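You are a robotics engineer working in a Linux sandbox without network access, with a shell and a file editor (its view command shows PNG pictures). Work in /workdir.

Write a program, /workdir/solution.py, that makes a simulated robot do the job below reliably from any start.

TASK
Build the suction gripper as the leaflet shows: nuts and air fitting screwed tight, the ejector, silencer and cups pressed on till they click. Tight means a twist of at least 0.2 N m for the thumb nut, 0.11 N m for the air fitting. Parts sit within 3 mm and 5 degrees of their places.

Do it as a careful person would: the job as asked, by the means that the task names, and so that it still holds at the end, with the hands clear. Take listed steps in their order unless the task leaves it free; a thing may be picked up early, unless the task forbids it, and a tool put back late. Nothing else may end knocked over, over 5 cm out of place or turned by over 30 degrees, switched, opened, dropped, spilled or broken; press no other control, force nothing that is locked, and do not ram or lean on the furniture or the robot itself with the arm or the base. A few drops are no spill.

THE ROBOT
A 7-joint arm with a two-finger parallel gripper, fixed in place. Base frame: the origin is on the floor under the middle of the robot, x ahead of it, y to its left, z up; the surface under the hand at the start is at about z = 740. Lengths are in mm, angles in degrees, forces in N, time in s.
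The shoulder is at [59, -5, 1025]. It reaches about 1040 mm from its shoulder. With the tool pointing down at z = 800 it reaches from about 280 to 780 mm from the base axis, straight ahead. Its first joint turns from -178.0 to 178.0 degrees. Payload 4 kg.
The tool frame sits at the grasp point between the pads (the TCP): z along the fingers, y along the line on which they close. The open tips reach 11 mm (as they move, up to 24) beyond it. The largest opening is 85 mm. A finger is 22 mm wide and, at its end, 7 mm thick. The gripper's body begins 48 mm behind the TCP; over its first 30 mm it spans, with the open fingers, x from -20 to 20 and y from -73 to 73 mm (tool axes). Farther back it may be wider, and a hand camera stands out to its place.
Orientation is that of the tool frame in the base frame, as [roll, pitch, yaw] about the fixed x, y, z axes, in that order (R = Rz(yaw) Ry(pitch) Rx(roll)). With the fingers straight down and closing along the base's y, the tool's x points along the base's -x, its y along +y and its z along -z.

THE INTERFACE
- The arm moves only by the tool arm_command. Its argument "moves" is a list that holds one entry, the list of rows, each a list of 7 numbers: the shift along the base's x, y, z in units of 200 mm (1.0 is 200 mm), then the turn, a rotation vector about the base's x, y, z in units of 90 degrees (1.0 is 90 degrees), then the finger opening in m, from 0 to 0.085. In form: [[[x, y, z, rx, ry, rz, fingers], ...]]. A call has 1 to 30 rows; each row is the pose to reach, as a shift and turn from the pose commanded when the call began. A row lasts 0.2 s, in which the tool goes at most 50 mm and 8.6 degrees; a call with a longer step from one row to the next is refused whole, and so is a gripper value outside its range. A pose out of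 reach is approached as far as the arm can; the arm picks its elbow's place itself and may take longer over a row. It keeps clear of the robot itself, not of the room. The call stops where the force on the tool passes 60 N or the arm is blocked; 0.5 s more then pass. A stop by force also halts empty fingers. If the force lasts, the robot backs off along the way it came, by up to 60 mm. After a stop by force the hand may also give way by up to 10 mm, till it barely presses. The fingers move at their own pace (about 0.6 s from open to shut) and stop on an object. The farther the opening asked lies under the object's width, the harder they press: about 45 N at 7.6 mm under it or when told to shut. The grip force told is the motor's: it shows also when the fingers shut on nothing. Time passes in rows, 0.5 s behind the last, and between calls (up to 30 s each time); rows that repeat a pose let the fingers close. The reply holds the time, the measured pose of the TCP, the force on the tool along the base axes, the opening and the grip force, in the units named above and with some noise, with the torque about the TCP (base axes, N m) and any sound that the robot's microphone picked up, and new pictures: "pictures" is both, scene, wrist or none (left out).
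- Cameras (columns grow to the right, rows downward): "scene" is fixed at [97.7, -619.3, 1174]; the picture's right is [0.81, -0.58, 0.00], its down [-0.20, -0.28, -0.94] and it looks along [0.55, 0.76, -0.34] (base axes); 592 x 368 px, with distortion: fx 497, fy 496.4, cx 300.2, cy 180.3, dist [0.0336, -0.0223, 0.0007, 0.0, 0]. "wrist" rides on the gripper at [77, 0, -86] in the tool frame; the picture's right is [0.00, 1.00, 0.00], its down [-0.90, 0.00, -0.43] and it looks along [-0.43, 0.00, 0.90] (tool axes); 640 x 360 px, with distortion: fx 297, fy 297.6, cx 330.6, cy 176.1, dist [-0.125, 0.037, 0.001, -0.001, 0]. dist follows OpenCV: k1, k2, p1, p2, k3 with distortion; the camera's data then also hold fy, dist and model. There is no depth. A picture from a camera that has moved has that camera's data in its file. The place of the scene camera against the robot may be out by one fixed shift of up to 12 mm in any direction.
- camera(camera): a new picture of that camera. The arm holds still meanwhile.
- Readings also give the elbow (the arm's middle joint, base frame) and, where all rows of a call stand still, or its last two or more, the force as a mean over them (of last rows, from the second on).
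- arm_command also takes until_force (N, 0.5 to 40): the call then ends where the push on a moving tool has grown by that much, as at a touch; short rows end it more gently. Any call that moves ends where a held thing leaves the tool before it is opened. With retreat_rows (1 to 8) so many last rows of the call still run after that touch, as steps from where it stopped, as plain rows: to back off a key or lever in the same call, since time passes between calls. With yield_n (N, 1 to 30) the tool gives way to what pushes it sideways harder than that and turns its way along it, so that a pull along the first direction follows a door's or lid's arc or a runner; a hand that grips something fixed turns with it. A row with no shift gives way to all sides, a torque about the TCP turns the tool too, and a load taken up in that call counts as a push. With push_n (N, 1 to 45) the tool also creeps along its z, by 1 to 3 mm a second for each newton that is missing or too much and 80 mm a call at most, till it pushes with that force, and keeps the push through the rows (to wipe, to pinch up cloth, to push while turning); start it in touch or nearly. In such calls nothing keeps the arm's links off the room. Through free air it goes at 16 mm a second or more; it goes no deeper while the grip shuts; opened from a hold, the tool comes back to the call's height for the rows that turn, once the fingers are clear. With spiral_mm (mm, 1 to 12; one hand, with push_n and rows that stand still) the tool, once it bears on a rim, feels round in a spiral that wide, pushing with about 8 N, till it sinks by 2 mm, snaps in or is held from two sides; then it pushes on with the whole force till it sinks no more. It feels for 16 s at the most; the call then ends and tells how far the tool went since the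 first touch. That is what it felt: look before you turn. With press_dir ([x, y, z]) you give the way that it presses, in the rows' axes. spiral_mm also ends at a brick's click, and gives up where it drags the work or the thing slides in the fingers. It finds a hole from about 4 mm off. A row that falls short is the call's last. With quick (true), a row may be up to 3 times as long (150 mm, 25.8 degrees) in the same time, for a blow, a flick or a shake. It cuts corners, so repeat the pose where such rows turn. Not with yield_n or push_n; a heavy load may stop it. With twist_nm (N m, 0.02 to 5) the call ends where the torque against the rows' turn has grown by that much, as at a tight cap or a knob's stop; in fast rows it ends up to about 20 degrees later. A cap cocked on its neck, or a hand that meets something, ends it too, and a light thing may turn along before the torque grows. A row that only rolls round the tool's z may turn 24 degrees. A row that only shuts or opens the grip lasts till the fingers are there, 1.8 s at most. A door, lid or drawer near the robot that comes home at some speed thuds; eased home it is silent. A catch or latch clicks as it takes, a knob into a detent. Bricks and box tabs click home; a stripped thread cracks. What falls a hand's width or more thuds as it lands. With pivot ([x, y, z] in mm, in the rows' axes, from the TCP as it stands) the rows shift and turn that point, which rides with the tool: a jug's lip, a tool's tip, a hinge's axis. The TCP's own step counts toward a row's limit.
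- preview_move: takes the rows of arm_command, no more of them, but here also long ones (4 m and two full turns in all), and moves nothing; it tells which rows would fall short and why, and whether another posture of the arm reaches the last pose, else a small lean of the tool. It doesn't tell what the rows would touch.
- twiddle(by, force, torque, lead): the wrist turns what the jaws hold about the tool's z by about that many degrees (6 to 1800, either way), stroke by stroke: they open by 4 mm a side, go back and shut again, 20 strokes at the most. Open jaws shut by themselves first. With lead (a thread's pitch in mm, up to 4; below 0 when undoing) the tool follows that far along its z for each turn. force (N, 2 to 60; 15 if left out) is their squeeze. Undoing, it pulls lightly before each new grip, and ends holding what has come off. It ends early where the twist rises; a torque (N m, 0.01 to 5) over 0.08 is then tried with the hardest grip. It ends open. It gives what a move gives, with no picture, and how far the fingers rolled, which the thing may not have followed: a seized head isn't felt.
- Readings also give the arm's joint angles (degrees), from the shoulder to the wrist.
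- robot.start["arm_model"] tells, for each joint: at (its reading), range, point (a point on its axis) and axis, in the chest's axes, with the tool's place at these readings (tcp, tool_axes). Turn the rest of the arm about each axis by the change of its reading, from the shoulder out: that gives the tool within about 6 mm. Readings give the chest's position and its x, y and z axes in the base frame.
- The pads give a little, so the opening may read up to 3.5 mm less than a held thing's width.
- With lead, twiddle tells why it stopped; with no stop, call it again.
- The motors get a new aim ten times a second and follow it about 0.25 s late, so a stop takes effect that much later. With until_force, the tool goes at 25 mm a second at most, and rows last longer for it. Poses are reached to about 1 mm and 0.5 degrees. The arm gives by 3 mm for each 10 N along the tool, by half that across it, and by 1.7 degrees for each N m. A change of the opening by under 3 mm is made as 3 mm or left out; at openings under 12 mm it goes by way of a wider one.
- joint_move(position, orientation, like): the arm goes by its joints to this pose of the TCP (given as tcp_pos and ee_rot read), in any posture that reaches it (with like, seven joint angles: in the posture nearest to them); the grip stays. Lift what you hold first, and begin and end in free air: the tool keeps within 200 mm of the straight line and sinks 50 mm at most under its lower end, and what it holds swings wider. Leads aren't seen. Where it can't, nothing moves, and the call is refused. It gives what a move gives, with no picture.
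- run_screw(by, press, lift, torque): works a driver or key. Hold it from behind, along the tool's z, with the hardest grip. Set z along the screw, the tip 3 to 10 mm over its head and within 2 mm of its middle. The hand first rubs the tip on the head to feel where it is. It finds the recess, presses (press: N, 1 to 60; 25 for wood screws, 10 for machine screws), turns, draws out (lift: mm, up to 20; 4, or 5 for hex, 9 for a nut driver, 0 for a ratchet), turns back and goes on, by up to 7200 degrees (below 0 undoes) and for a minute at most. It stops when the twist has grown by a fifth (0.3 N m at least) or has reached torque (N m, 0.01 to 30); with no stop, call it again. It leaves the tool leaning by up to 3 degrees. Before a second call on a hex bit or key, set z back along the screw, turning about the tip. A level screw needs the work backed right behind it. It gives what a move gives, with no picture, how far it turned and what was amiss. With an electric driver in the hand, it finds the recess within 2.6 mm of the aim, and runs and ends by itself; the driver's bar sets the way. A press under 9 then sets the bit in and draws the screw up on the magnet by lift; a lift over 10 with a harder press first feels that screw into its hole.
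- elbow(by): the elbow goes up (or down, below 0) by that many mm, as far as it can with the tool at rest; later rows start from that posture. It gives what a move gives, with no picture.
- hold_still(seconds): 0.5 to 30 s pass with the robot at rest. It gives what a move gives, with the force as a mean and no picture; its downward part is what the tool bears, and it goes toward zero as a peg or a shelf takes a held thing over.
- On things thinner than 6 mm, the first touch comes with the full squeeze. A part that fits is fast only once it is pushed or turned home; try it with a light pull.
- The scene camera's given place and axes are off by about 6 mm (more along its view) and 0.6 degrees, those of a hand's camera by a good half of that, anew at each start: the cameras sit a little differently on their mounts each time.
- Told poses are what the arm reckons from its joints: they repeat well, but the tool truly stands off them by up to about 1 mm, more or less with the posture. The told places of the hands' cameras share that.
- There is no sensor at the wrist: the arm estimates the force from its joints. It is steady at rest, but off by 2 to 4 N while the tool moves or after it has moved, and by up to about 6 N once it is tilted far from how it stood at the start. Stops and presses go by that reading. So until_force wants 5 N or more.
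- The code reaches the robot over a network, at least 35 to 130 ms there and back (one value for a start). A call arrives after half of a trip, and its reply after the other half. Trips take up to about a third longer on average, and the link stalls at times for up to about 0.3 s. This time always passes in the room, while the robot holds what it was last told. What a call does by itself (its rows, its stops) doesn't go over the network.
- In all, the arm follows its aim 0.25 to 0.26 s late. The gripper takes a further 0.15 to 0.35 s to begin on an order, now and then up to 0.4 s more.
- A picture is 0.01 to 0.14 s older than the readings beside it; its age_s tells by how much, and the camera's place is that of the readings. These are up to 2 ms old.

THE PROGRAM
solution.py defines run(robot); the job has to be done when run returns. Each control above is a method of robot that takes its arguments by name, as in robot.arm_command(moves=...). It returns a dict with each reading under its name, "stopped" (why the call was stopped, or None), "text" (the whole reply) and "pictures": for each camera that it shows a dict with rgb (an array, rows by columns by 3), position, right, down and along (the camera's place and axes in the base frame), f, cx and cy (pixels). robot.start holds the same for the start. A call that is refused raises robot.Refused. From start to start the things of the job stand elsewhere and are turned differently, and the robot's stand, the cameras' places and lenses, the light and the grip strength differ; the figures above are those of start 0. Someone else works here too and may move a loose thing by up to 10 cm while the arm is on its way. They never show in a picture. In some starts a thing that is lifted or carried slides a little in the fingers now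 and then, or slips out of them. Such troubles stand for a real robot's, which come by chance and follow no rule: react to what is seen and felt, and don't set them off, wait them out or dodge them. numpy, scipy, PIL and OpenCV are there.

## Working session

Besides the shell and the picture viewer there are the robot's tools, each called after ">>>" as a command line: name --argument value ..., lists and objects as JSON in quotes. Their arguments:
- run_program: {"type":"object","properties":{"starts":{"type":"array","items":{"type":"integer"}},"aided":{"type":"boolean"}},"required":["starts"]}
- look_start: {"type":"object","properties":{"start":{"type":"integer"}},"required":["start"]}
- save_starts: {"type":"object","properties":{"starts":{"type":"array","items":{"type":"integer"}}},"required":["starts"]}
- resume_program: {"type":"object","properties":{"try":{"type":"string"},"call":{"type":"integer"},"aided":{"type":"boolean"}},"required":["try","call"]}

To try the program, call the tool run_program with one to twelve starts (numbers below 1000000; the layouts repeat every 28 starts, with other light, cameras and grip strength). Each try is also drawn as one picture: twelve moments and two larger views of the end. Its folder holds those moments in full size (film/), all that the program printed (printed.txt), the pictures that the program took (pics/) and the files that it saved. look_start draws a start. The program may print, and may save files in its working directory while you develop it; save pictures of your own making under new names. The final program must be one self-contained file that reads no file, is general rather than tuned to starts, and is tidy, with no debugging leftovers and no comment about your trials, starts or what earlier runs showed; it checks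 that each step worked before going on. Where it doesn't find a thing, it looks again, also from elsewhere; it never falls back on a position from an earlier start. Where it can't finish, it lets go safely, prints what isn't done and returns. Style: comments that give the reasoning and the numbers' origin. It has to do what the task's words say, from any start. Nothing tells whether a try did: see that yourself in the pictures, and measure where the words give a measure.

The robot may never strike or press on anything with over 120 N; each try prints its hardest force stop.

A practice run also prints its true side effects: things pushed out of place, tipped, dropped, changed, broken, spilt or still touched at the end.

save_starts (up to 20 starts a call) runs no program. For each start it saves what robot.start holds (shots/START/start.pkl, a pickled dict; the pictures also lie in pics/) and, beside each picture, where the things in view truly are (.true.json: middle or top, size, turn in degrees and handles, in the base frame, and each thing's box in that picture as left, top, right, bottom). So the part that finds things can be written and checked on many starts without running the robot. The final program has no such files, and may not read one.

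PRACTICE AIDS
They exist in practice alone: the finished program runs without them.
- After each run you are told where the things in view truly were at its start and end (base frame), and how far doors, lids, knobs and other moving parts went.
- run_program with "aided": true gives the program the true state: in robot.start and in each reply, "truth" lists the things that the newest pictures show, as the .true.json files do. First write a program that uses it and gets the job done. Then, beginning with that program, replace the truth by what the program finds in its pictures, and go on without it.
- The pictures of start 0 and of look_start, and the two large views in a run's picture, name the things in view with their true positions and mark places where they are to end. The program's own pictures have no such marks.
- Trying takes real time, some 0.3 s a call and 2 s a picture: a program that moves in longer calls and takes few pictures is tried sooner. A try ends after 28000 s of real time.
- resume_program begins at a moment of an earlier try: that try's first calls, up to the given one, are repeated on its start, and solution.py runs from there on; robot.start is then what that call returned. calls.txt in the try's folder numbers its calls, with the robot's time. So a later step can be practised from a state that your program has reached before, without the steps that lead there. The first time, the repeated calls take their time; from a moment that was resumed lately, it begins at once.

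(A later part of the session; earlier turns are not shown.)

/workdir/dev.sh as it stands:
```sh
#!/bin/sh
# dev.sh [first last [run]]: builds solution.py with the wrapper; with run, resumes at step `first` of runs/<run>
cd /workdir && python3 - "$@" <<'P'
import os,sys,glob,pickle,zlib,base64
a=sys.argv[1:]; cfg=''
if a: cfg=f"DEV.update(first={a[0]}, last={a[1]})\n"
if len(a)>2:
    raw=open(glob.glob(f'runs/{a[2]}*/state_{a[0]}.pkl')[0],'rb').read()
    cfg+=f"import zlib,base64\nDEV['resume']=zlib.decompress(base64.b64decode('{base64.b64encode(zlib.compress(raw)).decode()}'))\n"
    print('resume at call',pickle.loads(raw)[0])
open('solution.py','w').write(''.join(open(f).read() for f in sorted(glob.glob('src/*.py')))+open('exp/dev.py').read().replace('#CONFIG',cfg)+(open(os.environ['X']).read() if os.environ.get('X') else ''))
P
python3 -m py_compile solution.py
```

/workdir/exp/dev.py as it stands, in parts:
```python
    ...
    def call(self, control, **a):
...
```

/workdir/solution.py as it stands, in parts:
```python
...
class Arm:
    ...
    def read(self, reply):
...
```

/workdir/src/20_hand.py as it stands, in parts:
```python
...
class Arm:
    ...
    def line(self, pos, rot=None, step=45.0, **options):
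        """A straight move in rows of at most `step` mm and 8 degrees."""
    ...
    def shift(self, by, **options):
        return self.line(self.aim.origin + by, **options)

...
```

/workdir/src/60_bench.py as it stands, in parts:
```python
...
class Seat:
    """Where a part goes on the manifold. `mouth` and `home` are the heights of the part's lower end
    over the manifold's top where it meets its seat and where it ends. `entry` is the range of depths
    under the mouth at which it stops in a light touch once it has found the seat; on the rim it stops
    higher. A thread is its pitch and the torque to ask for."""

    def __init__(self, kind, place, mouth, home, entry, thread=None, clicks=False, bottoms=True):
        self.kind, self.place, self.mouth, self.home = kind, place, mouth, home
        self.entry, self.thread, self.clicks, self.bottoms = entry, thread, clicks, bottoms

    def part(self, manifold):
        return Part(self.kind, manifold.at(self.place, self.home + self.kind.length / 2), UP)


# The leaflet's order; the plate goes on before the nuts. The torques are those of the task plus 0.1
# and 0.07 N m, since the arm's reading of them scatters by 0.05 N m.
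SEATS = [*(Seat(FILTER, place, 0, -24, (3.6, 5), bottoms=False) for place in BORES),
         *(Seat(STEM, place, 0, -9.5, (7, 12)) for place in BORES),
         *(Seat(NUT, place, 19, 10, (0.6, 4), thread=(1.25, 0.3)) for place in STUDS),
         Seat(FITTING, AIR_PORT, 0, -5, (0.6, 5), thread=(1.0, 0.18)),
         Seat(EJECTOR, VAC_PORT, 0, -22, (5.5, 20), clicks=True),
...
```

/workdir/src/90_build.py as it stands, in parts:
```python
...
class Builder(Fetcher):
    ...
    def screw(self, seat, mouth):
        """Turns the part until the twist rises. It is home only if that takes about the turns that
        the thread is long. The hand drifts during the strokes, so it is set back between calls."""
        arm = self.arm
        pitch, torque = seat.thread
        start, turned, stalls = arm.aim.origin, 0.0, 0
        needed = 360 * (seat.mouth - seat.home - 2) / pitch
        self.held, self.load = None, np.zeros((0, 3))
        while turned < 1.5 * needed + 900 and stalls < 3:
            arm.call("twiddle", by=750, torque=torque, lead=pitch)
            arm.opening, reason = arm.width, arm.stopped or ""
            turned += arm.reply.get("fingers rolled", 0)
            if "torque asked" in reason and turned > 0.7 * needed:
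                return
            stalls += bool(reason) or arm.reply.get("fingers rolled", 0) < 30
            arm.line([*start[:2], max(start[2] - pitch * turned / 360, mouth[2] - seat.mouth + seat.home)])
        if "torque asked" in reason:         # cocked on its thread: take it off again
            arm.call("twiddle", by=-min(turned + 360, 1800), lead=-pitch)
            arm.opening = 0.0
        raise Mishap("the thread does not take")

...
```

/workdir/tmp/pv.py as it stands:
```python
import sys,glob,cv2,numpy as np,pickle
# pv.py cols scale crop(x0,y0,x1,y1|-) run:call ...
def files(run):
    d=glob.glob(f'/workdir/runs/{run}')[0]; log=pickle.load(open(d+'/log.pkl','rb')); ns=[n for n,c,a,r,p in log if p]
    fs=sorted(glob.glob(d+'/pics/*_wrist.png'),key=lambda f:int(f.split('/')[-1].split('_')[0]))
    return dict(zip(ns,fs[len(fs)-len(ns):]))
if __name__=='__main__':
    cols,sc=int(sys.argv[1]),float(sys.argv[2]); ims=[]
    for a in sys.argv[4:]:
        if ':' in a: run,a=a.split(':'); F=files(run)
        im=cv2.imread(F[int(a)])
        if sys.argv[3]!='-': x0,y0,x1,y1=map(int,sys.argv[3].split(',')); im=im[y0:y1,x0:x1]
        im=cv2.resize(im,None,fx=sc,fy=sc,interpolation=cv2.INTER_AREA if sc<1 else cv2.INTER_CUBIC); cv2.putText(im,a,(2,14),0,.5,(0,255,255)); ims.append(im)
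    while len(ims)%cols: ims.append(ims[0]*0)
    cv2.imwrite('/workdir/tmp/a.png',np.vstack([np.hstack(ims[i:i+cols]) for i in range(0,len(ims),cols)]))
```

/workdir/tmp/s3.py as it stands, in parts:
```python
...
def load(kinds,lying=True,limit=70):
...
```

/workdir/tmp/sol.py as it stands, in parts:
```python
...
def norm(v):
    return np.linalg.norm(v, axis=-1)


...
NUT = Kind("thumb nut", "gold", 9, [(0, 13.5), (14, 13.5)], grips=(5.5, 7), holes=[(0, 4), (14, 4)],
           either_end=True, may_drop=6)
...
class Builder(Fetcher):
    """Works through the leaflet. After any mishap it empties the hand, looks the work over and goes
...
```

```bash
cd /workdir && grep -h "twidd" runs/015*/log.txt | cut -c1-330 | head -24; cat tmp/rl.py
```

```text
 #197 t561.4 twidd  {'by': 750, 'torque': 0.3, 'lead': 1.25} [686.7  92.8 832. ] F [ 1.1 -1.2  1.3] w42.0 g0.1 Tz-0.07 yaw-120.3  {'fingers rolled': 750.0, 'strokes': 5} 
 #199 t621.8 twidd  {'by': 750, 'torque': 0.3, 'lead': 1.25} [686.7  93.  829.1] F [ 0.5 -0.2  1.4] w42.0 g0.0 Tz-0.18 yaw-151.1  {'fingers rolled': 750.0, 'strokes': 5} 
 #201 t688.8 twidd  {'by': 750, 'torque': 0.3, 'lead': 1.25} [686.6  94.2 827.7] F [0.1 0.9 0.6] w42.4 g0.0 Tz-0.06 yaw-67.4  {'fingers rolled': 676.0, 'strokes': 6} the twist at the wrist rose to the torque asked for
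 #226 t800.3 twidd  {'by': 750, 'torque': 0.3, 'lead': 1.25} [684.2 -62.3 832. ] F [-0.6 -1.8  0. ] w41.2 g0.1 Tz0.09 yaw-105.4  {'fingers rolled': 750.0, 'strokes': 6} 
 #228 t861.6 twidd  {'by': 750, 'torque': 0.3, 'lead': 1.25} [684.1 -63.  831.3] F [-0.2 -1.6 -0.3] w41.2 g0.0 Tz-0.03 yaw-135.6  {'fingers rolled': 750.0, 'strokes': 5} 
 #230 t928.9 twidd  {'by': 750, 'torque': 0.3, 'lead': 1.25} [684.  -63.1 827.3] F [0.9 0.5 1.2] w41.2 g0.2 Tz-0.06 yaw-37.3  {'fingers rolled': 669.0, 'strokes': 6} the twist at the wrist rose to the torque asked for
 #257 t1048.3 twidd  {'by': 750, 'torque': 0.18, 'lead': 1.0} [747.2 -26.8 825.8] F [-0.  0.  2.] w32.4 g0.1 Tz-0.22 yaw-75.7  {'fingers rolled': 750.0, 'strokes': 6} 
 #259 t1087.8 twidd  {'by': 750, 'torque': 0.18, 'lead': 1.0} [747.4 -27.4 826.9] F [-1.3 -0.5 -0.2] w32.4 g0.0 Tz-0.02 yaw18.0  {'fingers rolled': 309.0, 'strokes': 5} the twist at the wrist rose to the torque asked for
 #175 t503.9 twidd  {'by': 750, 'torque': 0.3, 'lead': 1.25} [632.9 108.  832.5] F [ 1.2 -0.3 -1.6] w41.3 g0.1 Tz0.02 yaw-90.5  {'fingers rolled': 750.0, 'strokes': 6} 
 #177 t564.4 twidd  {'by': 750, 'torque': 0.3, 'lead': 1.25} [633.2 108.8 829.6] F [-0.3 -1.6 -1.7] w41.3 g0.0 Tz-0.17 yaw-120.7  {'fingers rolled': 750.0, 'strokes': 6} 
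 #179 t631.3 twidd  {'by': 750, 'torque': 0.3, 'lead': 1.25} [634.  108.1 827.7] F [ 2.1 -1.7 -1.4] w41.3 g0.0 Tz-0.14 yaw-20.5  {'fingers rolled': 669.0, 'strokes': 6} the twist at the wrist rose to the torque asked for
 #206 t748.0 twidd  {'by': 750, 'torque': 0.3, 'lead': 1.25} [632.9 -47.9 832.5] F [ 0.1 -2.1 -2.1] w42.1 g0.1 Tz0.02 yaw-105.3  {'fingers rolled': 750.0, 'strokes': 6} 
 #208 t808.8 twidd  {'by': 750, 'torque': 0.3, 'lead': 1.25} [632.5 -48.4 829.9] F [-0.7 -1.4 -0.7] w42.1 g0.0 Tz-0.12 yaw-135.0  {'fingers rolled': 750.0, 'strokes': 6} 
 #210 t876.6 twidd  {'by': 750, 'torque': 0.3, 'lead': 1.25} [632.8 -47.8 828.2] F [ 0.8  0.7 -0.9] w42.5 g0.0 Tz-0.17 yaw-52.4  {'fingers rolled': 663.0, 'strokes': 6} the twist at the wrist rose to the torque asked for
 #247 t1017.4 twidd  {'by': 750, 'torque': 0.18, 'lead': 1.0} [695.4 -10.2 827.8] F [ 0.7 -0.1 -0.8] w32.4 g0.1 Tz0.16 yaw-75.6  {'fingers rolled': 750.0, 'strokes': 6} 
 #249 t1057.4 twidd  {'by': 750, 'torque': 0.18, 'lead': 1.0} [695.3 -10.4 826.7] F [-1.1  0.2 -0.1] w32.4 g0.1 Tz-0.04 yaw10.2  {'fingers rolled': 319.0, 'strokes': 5} the twist at the wrist rose to the torque asked for
 #190 t537.5 twidd  {'by': 750, 'torque': 0.3, 'lead': 1.25} [574.4  82.5 832.5] F [-0.8  1.4  1. ] w41.4 g0.1 Tz-0.01 yaw-120.4  {'fingers rolled': 750.0, 'strokes': 6} 
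 #192 t597.7 twidd  {'by': 750, 'torque': 0.3, 'lead': 1.25} [574.1  82.6 831. ] F [-0.1 -0.1  0.7] w41.1 g0.1 Tz-0.11 yaw-150.7  {'fingers rolled': 750.0, 'strokes': 5} 
 #194 t665.3 twidd  {'by': 750, 'torque': 0.3, 'lead': 1.25} [573.7  83.5 827.3] F [-0.1  0.3  0.8] w41.1 g0.0 Tz0.06 yaw-60.1  {'fingers rolled': 664.0, 'strokes': 6} the twist at the wrist rose to the torque asked for
 #207 t742.1 twidd  {'by': 750, 'torque': 0.3, 'lead': 1.25} [549.5 -71.6 832.7] F [-0.9  0.4  1.8] w42.2 g0.1 Tz0.02 yaw-120.1  {'fingers rolled': 750.0, 'strokes': 5} 
 #209 t803.5 twidd  {'by': 750, 'torque': 0.3, 'lead': 1.25} [549.3 -71.9 829.9] F [1.  0.8 1.2] w42.2 g0.1 Tz-0.05 yaw-150.3  {'fingers rolled': 750.0, 'strokes': 6} 
 #211 t871.3 twidd  {'by': 750, 'torque': 0.3, 'lead': 1.25} [549.5 -72.  827.4] F [ 0.3  1.2 -0.7] w42.5 g0.1 Tz-0.05 yaw-65.7  {'fingers rolled': 687.0, 'strokes': 6} the twist at the wrist rose to the torque asked for
 #237 t989.3 twidd  {'by': 750, 'torque': 0.18, 'lead': 1.0} [617.3 -44.9 826.2] F [0.9 0.2 0.9] w32.6 g0.1 Tz-0.06 yaw-75.1  {'fingers rolled': 750.0, 'strokes': 6} 
 #239 t1028.1 twidd  {'by': 750, 'torque': 0.18, 'lead': 1.0} [617.2 -45.2 826.6] F [1.1 1.6 0.5] w32.6 g0.0 Tz-0.06 yaw-43.0  {'fingers rolled': 313.0, 'strokes': 5} the twist at the wrist rose to the torque asked for
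from lib import *
from pv import files
import json
_d=open('/workdir/exp/dev.py').read(); exec(_d[_d.index('def dump_state'):_d.index('def run(')])
class Run:
    """A logged try: r.view(call), r.truth(call), r.state(k)."""
    def __init__(s,name,state=None):
        s.dir=glob.glob(f'/workdir/runs/{name}')[0]; s.F=files(name); s.log={l[0]:l for l in pickle.load(open(s.dir+'/log.pkl','rb'))}
        ks=sorted(int(f.split('_')[-1][:-4]) for f in glob.glob(s.dir+'/state_*.pkl')); s.ks=ks; s.state(state or ks[0])
    def state(s,k):
        st=pickle.load(open(f'{s.dir}/state_{k}.pkl','rb'))[1]
        s.camera=Camera.__new__(Camera); s.camera.focal,s.camera.middle,s.camera.dist=st['lens']; s.bench=Bench(); load_state(s,st)
        s.arm=Arm.__new__(Arm); s.arm.shoulder,s.arm.upper_arm,s.arm.forearm,s.arm.hand=st['geo']; s.arm.pos=np.array([500,0,900.]); s.arm.rot=hand_down(0.)
    def view(s,n):
        o=s.log[n][3]; return View(s.camera,cv2.imread(s.F[n])[:,:,::-1],tool_of(o),max(1,o['grip_width']))
    def truth(s,n,name=''): return [t for t in s.log[n][3].get('truth',[]) if name in t['name']]
```

```bash
cd /workdir && cat > exp/x5.py <<'E'

# staircase: asks for ever more torque and notes the true turn of the part against the manifold
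def screw(self, seat, mouth):
    arm = self.arm
    def true():
        arm.shift(0, rest=0, picture=True)
        return [(t['turn'] if 'turn' in t else t.get('turn_deg', t.get('yaw'))) for t in arm.reply['truth'] if (seat.kind.name in t['name'] and norm(np.array(t['centre'][:2]) - arm.pos[:2]) < 9) or 'manifold' in t['name']]
    pitch, torque = seat.thread
    start, turned = arm.aim.origin, 0.0
    self.held, self.load = None, np.zeros((0, 3))
    for _ in range(6):
        arm.call("twiddle", by=750, torque=0.07, lead=pitch)
        arm.opening, reason = arm.width, arm.stopped or ""
        turned += arm.reply.get("fingers rolled", 0)
        arm.line([*start[:2], max(start[2] - pitch * turned / 360, mouth[2] - seat.mouth + seat.home)])
        if reason and turned > 900: break
    out = [(0.07, turned, reason[-14:], true())]
    for ask in ((0.1, 0.15, 0.2, 0.25, 0.3, 0.3, 0.35, 0.4, 0.5, 0.6) if seat.kind is NUT else (0.09, 0.11, 0.14, 0.18, 0.18, 0.22, 0.26, 0.3, 0.4, 0.5, 0.7)):
        arm.call("twiddle", by=90, torque=ask, lead=pitch)
        r = arm.reply; arm.opening = arm.width
        out.append((ask, r.get('fingers rolled'), (r['stopped'] or '')[-14:], r.get('heard') or '', true()))
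    builtins.print(seat.kind.name, out)
Builder.screw = screw
E
X=exp/x5.py ./dev.sh 11 11 016_start9; grep -n "seats\b" runs/017*/printed.txt | head; cat runs/017*/printed.txt | cut -c1-600; head -5 runs/017*/log.txt | cut -c1-200
```

```text
resume at call 222
10:seats 11 real 843 
after [-90.0, -97.0] -36.8
shut [-90.0, -97.0] 26.9 0.04 -0.03
twist thumb nut [(-1.2, 0.18), (-2.3, 0.1), (-4.0, 0.27, -90.0, -98.0), (-5.2, 0.18), (-6.9, 0.33), (-8.5, 0.16, -90.0, -100.0), (-9.9, 0.19), (-11.6, 0.32), (-12.8, 0.12, -90.0, -101.0), (-14.4, 0.28), (-16.1, 0.17), (-17.4, 0.18, -91.0, -102.0), (-19.0, 0.14), (-20.7, 0.02), (-22.1, 0.14, -91.0, -102.0), (-23.5, -0.01), (-25.2, 0.02), (-26.7, -0.09, -91.0, -102.0), (-28.5, 0.12), (-29.8, 0.02), (-31.6, -0.05, -91.0, -102.0), (-32.6, 0.01), (-34.2, 0.18), (-35.6, 0.2, -91.0, -102.0)]
[-91.0, -102.0]
after [-91.0, 155.0] 16.7
shut [-91.0, 155.0] 22.1 -0.02 -0.03
twist air fitting [(-1.3, 0.07), (-3.1, 0.1), (-4.5, 0.08, -91.0, 154.0), (-5.8, 0.11), (-7.4, 0.21), (-8.7, 0.37, -91.0, 152.0), (-10.4, 0.39), (-11.7, 0.41), (-13.0, 0.44, -91.0, 152.0), (-14.4, 0.41), (-16.1, 0.49), (-17.7, 0.32, -92.0, 151.0), (-19.1, 0.36), (-20.7, 0.34), (-22.4, 0.29, -92.0, 151.0), (-23.8, 0.15), (-25.5, 0.18), (-26.7, 0.34, -92.0, 151.0), (-28.6, 0.27), (-29.8, 0.37), (-31.1, 0.47, -92.0, 151.0), (-32.6, 0.35), (-34.2, 0.43), (-35.7, 0.41, -92.0, 151.0)]
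[-92.0, 151.0]
The suction gripper is built.
seats 11 real 843 
=== STEP 11 fit thumb nut (78, -21.5)
> fetch thumb nut 0.00
 > choose thumb nut ()
  < plan_grasp <G0 [511.7 122.  778.9] lean0 yaw-0 w27/40 c0.0 d0.0>
 < choose <thumb nut [511.7 122.  756.6] ax[  0   0 100] s0.42>
```

>>> resume_program --try "016_start9" --call 222 --aided true

```text
start 9: the program ran to its end; ended at 1401 s after 94 calls; force stops 0; side effects: none; picture: runs/018_start9/film.png
truly, at the start (base frame, mm): gripper manifold middle [604.0, 130.0, 778.0], turned -90.0 degrees; bronze filter middle [652.0, 450.0, 747.0], turned -82.0 degrees; cup stem middle [716.0, 197.0, 779.0], turned -121.0 degrees; bronze filter middle [698.0, 426.0, 757.0], turned -21.0 degrees; cup stem middle [517.0, 494.0, 749.0], turned 36.0 degrees; bronze filter middle [645.0, 343.0, 757.0], turned 176.0 degrees; cup stem middle [599.0, 465.0, 766.0], turned 3.0 degrees; bronze filter middle [434.0, 392.0, 757.0], turned 72.0 degrees; cup stem middle [710.0, 299.0, 779.0], turned -66.0 degrees; clamp plate middle [399.0, 106.0, 767.0], turned -88.0 degrees; thumb nut middle [512.0, 122.0, 757.0], turned -75.0 degrees; thumb nut middle [516.0, 367.0, 757.0], turned -105.0 degrees; air fitting middle [413.0, -80.0, 761.0], turned -152.0 degrees; ejector cartridge middle [691.0, -144.0, 761.0], turned -34.0 degrees; silencer middle [470.0, -131.0, 762.0], turned -29.0 degrees; suction cup middle [641.0, -136.0, 765.0], turned 26.0 degrees
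truly, at the end (base frame, mm): gripper manifold middle [603.0, 130.0, 778.0], turned -91.0 degrees; cup stem middle [609.0, 162.0, 807.0], turned -123.0 degrees; cup stem middle [556.0, 99.0, 807.0], turned -32.0 degrees; cup stem middle [557.0, 163.0, 807.0], turned 52.0 degrees; cup stem middle [608.0, 98.0, 807.0], turned -67.0 degrees; clamp plate middle [582.0, 130.0, 804.0], turned -91.0 degrees; thumb nut middle [581.0, 52.0, 805.0], turned -102.0 degrees; thumb nut middle [584.0, 208.0, 805.0], turned -126.0 degrees; air fitting middle [645.0, 89.0, 796.0], turned 168.0 degrees; ejector cartridge middle [691.0, -144.0, 761.0], turned -34.0 degrees; silencer middle [468.0, -135.0, 762.0], turned -29.0 degrees; suction cup middle [641.0, -136.0, 765.0], turned 26.0 degrees; suction cup middle [736.0, -145.0, 755.0], turned 100.0 degrees; suction cup middle [507.0, -22.0, 765.0], turned -47.0 degrees; suction cup middle [521.0, -156.0, 765.0], turned 67.0 degrees; suction gripper kit board middle [558.0, 130.0, 749.0], turned -90.0 degrees
thumb nut [(0.07, 2131.0, 'rque asked for', [-90.0, -77.0]), (0.1, 2.0, 'rque asked for', '', [-90.0, -78.0]), (0.15, 2.0, 'rque asked for', '', [-90.0, -82.0]), (0.2, 2.0, 'rque asked for', '', [-90.0, -86.0]), (0.25, 2.0, 'rque asked for', '', [-90.0, -92.0]), (0.3, 2.0, 'rque asked for', '', [-90.0, -96.0]), (0.3, 1.0, 'rque asked for', '', [-90.0, -99.0]), (0.35, 1.0, 'rque asked for', '', [-90.0, -99.0]), (0.4, 58.0, 'rque asked for', '', [-90.0, -100.0]), (0.5, 90.0, '', '', [-90.0, -101.0]), (0.6, 90.0, '', '', [-90.0, -101.0])]
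air fitting [(0.07, 1043.0, 'rque asked for', [-91.0, -176.0]), (0.09, 2.0, 'rque asked for', '', [-91.0, -179.0]), (0.11, 2.0, 'rque asked for', '', [-91.0, 176.0]), (0.14, 2.0, 'rque asked for', '', [-91.0, 172.0]), (0.18, 2.0, 'rque asked for', '', [-91.0, 170.0]), (0.18, 2.0, 'rque asked for', '', [-91.0, 168.0]), (0.22, 1.0, 'rque asked for', '', [-91.0, 170.0]), (0.26, 2.0, 'rque asked for', '', [-91.0, 171.0]), (0.3, 16.0, 'rque asked for', '', [-91.0, 170.0]), (0.4, 57.0, 'rque asked for', '', [-91.0, 169.0]), (0.5, 90.0, '', '', [-91.0, 168.0]), (0.7, 90.0, '', '', [-91.0, 168.0])]
The suction gripper is built.
seats 11 real 1087
```

```bash
cd /workdir; for d in runs/015* runs/014*; do python3 - $d <<'P'
import sys,pickle,numpy as np
L=pickle.load(open(sys.argv[1]+'/log.pkl','rb'))
g=[l[3]['grasp_force'] for l in L if l[3]['grasp_force']>20 and l[3]['grip_width']>20]
print(sys.argv[1], np.round(np.median(g),1), [ (l[3].get('fingers rolled'), l[3].get('strokes')) for l in L if l[1]=='twiddle' and l[3]['stopped']])
P
done
```

```text
runs/015_start16 29.8 [(676.0, 6), (669.0, 6), (309.0, 5)]
runs/015_start28 37.7 [(669.0, 6), (663.0, 6), (319.0, 5)]
runs/015_start30 36.7 [(664.0, 6), (687.0, 6), (313.0, 5)]
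runs/015_start32 36.8 [(664.0, 6), (662.0, 6), (309.0, 5)]
runs/015_start34 33.8 [(687.0, 6), (685.0, 6), (328.0, 5)]
runs/015_start35 37.8 [(669.0, 6), (687.0, 6), (303.0, 5)]
runs/015_start38 35.8 [(662.0, 6), (665.0, 7), (303.0, 5)]
runs/015_start40 nan []
runs/015_start41 38.7 [(687.0, 6), (669.0, 6), (313.0, 5)]
runs/015_start42 36.8 [(665.0, 7), (688.0, 6), (319.0, 5)]
runs/015_start8 36.8 [(687.0, 6), (669.0, 6), (305.0, 4)]
runs/015_start9 37.8 [(669.0, 6), (677.0, 7), (319.0, 5)]
runs/014_start1 33.8 [(664.0, 6), (658.0, 6), (319.0, 5)]
runs/014_start11 37.8 [(669.0, 6), (669.0, 6), (303.0, 5)]
runs/014_start15 32.8 [(2.0, 2), (669.0, 6), (310.0, 4)]
runs/014_start16 29.8 [(676.0, 6), (668.0, 6), (309.0, 5)]
runs/014_start3 35.8 [(662.0, 6), (682.0, 6), (313.0, 5)]
runs/014_start5 29.9 [(669.0, 6), (668.0, 6), (319.0, 5)]
runs/014_start8 36.8 [(687.0, 6), (669.0, 6)]
runs/014_start9 nan []
numpy/_core/fromnumeric.py:3860: RuntimeWarning: Mean of empty slice.
  return _methods._mean(a, axis=axis, dtype=dtype,
numpy/_core/_methods.py:144: RuntimeWarning: invalid value encountered in scalar divide
  ret = ret.dtype.type(ret / rcount)
numpy/_core/fromnumeric.py:3860: RuntimeWarning: Mean of empty slice.
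  return _methods._mean(a, axis=axis, dtype=dtype,
numpy/_core/_methods.py:144: RuntimeWarning: invalid value encountered in scalar divide
  ret = ret.dtype.type(ret / rcount)
```

```bash
cd /workdir && cat > tmp/tq.py <<'P'
import sys,pickle,glob,numpy as np
for d in sorted(glob.glob('runs/'+sys.argv[1])):
    L=pickle.load(open(d+'/log.pkl','rb'))
    out=[]; i=0
    while i<len(L):
        if L[i][1]=='twiddle':
            j=i; rolled=0
            while j<len(L) and not (L[j][4]):
                rolled+=L[j][3].get('fingers rolled',0); j+=1
            k=i
            while not L[k][4]: k-=1
            name='nut' if L[i][2]['lead']>1.1 else 'fitting'
            p=np.array(L[i][3]['tcp_pos'][:2])
            def yaw(l):
                T=l[3].get('truth',[])
                a=[t for t in T if name in t['name'] and np.linalg.norm(np.array(t.get('centre',t.get('middle'))[:2])-p)<9]
                m=[t for t in T if 'manifold' in t['name']]
                key=[q for q in (a[0] if a else {}) if 'turn' in q or 'yaw' in q]
                return (a[0][key[0]], m[0][key[0]]) if a and m else (np.nan,np.nan)
            if j<len(L):
                a,b=yaw(L[k]),yaw(L[j])
                out.append((name,rolled,(a[0]-b[0]+(b[1]-a[1])+180)%360-180, b[0]-b[1]))
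            i=j
        i+=1
    print(d,out)
P
python3 tmp/tq.py '01[45]*' 2>&1 | cut -c1-200
```

```text
runs/014_start1 [('nut', 2164.0, 22.0, 27.0), ('nut', 2158.0, 16.0, 254.0), ('fitting', 1069.0, -2.0, 53.0)]
runs/014_start11 [('nut', 2169.0, 20.0, 50.0), ('nut', 2169.0, 22.0, 226.0), ('fitting', 1053.0, -6.0, 79.0)]
runs/014_start15 [('nut', 2252.0, 92.0, -3.0), ('nut', 2169.0, 20.0, -130.0), ('fitting', 1060.0, -3.0, -246.0)]
runs/014_start16 [('nut', 2176.0, 19.0, -2.0), ('nut', 2168.0, 21.0, 209.0), ('fitting', 1059.0, -4.0, 268.0)]
runs/014_start3 [('nut', 2162.0, 24.0, 138.0), ('nut', 2152.0, 15.0, 68.0), ('fitting', 1063.0, -2.0, 40.0)]
runs/014_start5 [('nut', 2169.0, 22.0, 91.0), ('nut', 2168.0, 21.0, 50.0), ('fitting', 1069.0, -2.0, 238.0)]
runs/014_start8 [('nut', 2187.0, 21.0, -51.0), ('nut', 2169.0, 17.0, -31.0)]
runs/014_start9 []
runs/015_start16 [('nut', 2176.0, 22.0, -5.0), ('nut', 2169.0, 15.0, 233.0), ('fitting', 1059.0, -5.0, 270.0)]
runs/015_start28 [('nut', 2169.0, 22.0, 9.0), ('nut', 2163.0, 21.0, 68.0), ('fitting', 1069.0, 1.0, 251.0)]
runs/015_start30 [('nut', 2164.0, 20.0, 279.0), ('nut', 2187.0, 21.0, 34.0), ('fitting', 1063.0, -3.0, 226.0)]
runs/015_start32 [('nut', 2164.0, 19.0, 23.0), ('nut', 2162.0, 21.0, 7.0), ('fitting', 1059.0, -5.0, 51.0)]
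runs/015_start34 [('nut', 2187.0, 22.0, 24.0), ('nut', 2185.0, 21.0, 121.0), ('fitting', 1078.0, -4.0, 235.0)]
runs/015_start35 [('nut', 2169.0, 20.0, 49.0), ('nut', 2187.0, 22.0, -81.0), ('fitting', 1053.0, -7.0, -41.0)]
runs/015_start38 [('nut', 2162.0, 22.0, -55.0), ('nut', 2165.0, 21.0, -55.0), ('fitting', 1053.0, -6.0, 84.0)]
runs/015_start40 []
runs/015_start41 [('nut', 2187.0, 22.0, -106.0), ('nut', 2169.0, 22.0, 29.0), ('fitting', 1063.0, 0.0, -245.0)]
runs/015_start42 [('nut', 2165.0, 21.0, 30.0), ('nut', 2188.0, 20.0, 265.0), ('fitting', 1069.0, -3.0, 233.0)]
runs/015_start8 [('nut', 2187.0, 20.0, -50.0), ('nut', 2169.0, 17.0, -91.0), ('fitting', 1055.0, -4.0, 156.0)]
runs/015_start9 [('nut', 2169.0, 20.0, -35.0), ('nut', 2177.0, 21.0, -6.0), ('fitting', 1069.0, 0.0, 257.0)]
```

```bash
cd /workdir && python3 - <<'P'
import re
p='src/60_bench.py'; s=open(p).read()
s=s.replace("higher. A thread is its pitch and the torque to ask for.","higher. A thread is its pitch and the torque at which the task calls it tight.")
s=s.replace("""# The leaflet's order; the plate goes on before the nuts. The torques are those of the task plus 0.1
# and 0.07 N m, since the arm's reading of them scatters by 0.05 N m.
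""","""# The leaflet's order; the plate goes on before the nuts.
""")
s=s.replace("thread=(1.25, 0.3)","thread=(1.25, 0.2)").replace("thread=(1.0, 0.18)","thread=(1.0, 0.11)")
open(p,'w').write(s)
p='src/90_build.py'; s=open(p).read()
s=s.replace("pitch, torque = seat.thread","pitch, tight = seat.thread")
s=s.replace("""            arm.call("twiddle", by=750, torque=torque, lead=pitch)
""","""            # The arm's reading of the twist scatters by 0.05 N m, so it asks for well over what is
            # tight; for less only where the thread must have ended and the pads slip.
            arm.call("twiddle", by=750, torque=tight + (0.12 if turned < needed + 500 else 0.05), lead=pitch)
""")
open(p,'w').write(s)
P
./dev.sh; grep -n "torque" solution.py | head -20
```

```text
859:    higher. A thread is its pitch and the torque at which the task calls it tight."""
1725:            arm.call("twiddle", by=750, torque=tight + (0.12 if turned < needed + 500 else 0.05), lead=pitch)
1728:            if "torque asked" in reason and turned > 0.7 * needed:
1732:        if "torque asked" in reason:         # cocked on its thread: take it off again
1926:        known = ('time_s', 'tcp_pos', 'ee_rot', 'wrist_force', 'mean force', 'torque', 'grip_width', 'grasp_force', 'joint angles', 'elbow', 'chest', 'joints allow', 'truth', 'pictures', 'text', 'stopped')
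1929:            self.pos, 'F', self.force, f"w{self.width} g{r['grasp_force']}", f"Tz{r['torque'][2]} yaw{r['ee_rot'][2]}" if control == 'twiddle' or 'twist_nm' in a else '', 'PIC' if r.get('pictures') else '', more or '', (r['stopped'] or '')[:150])
```

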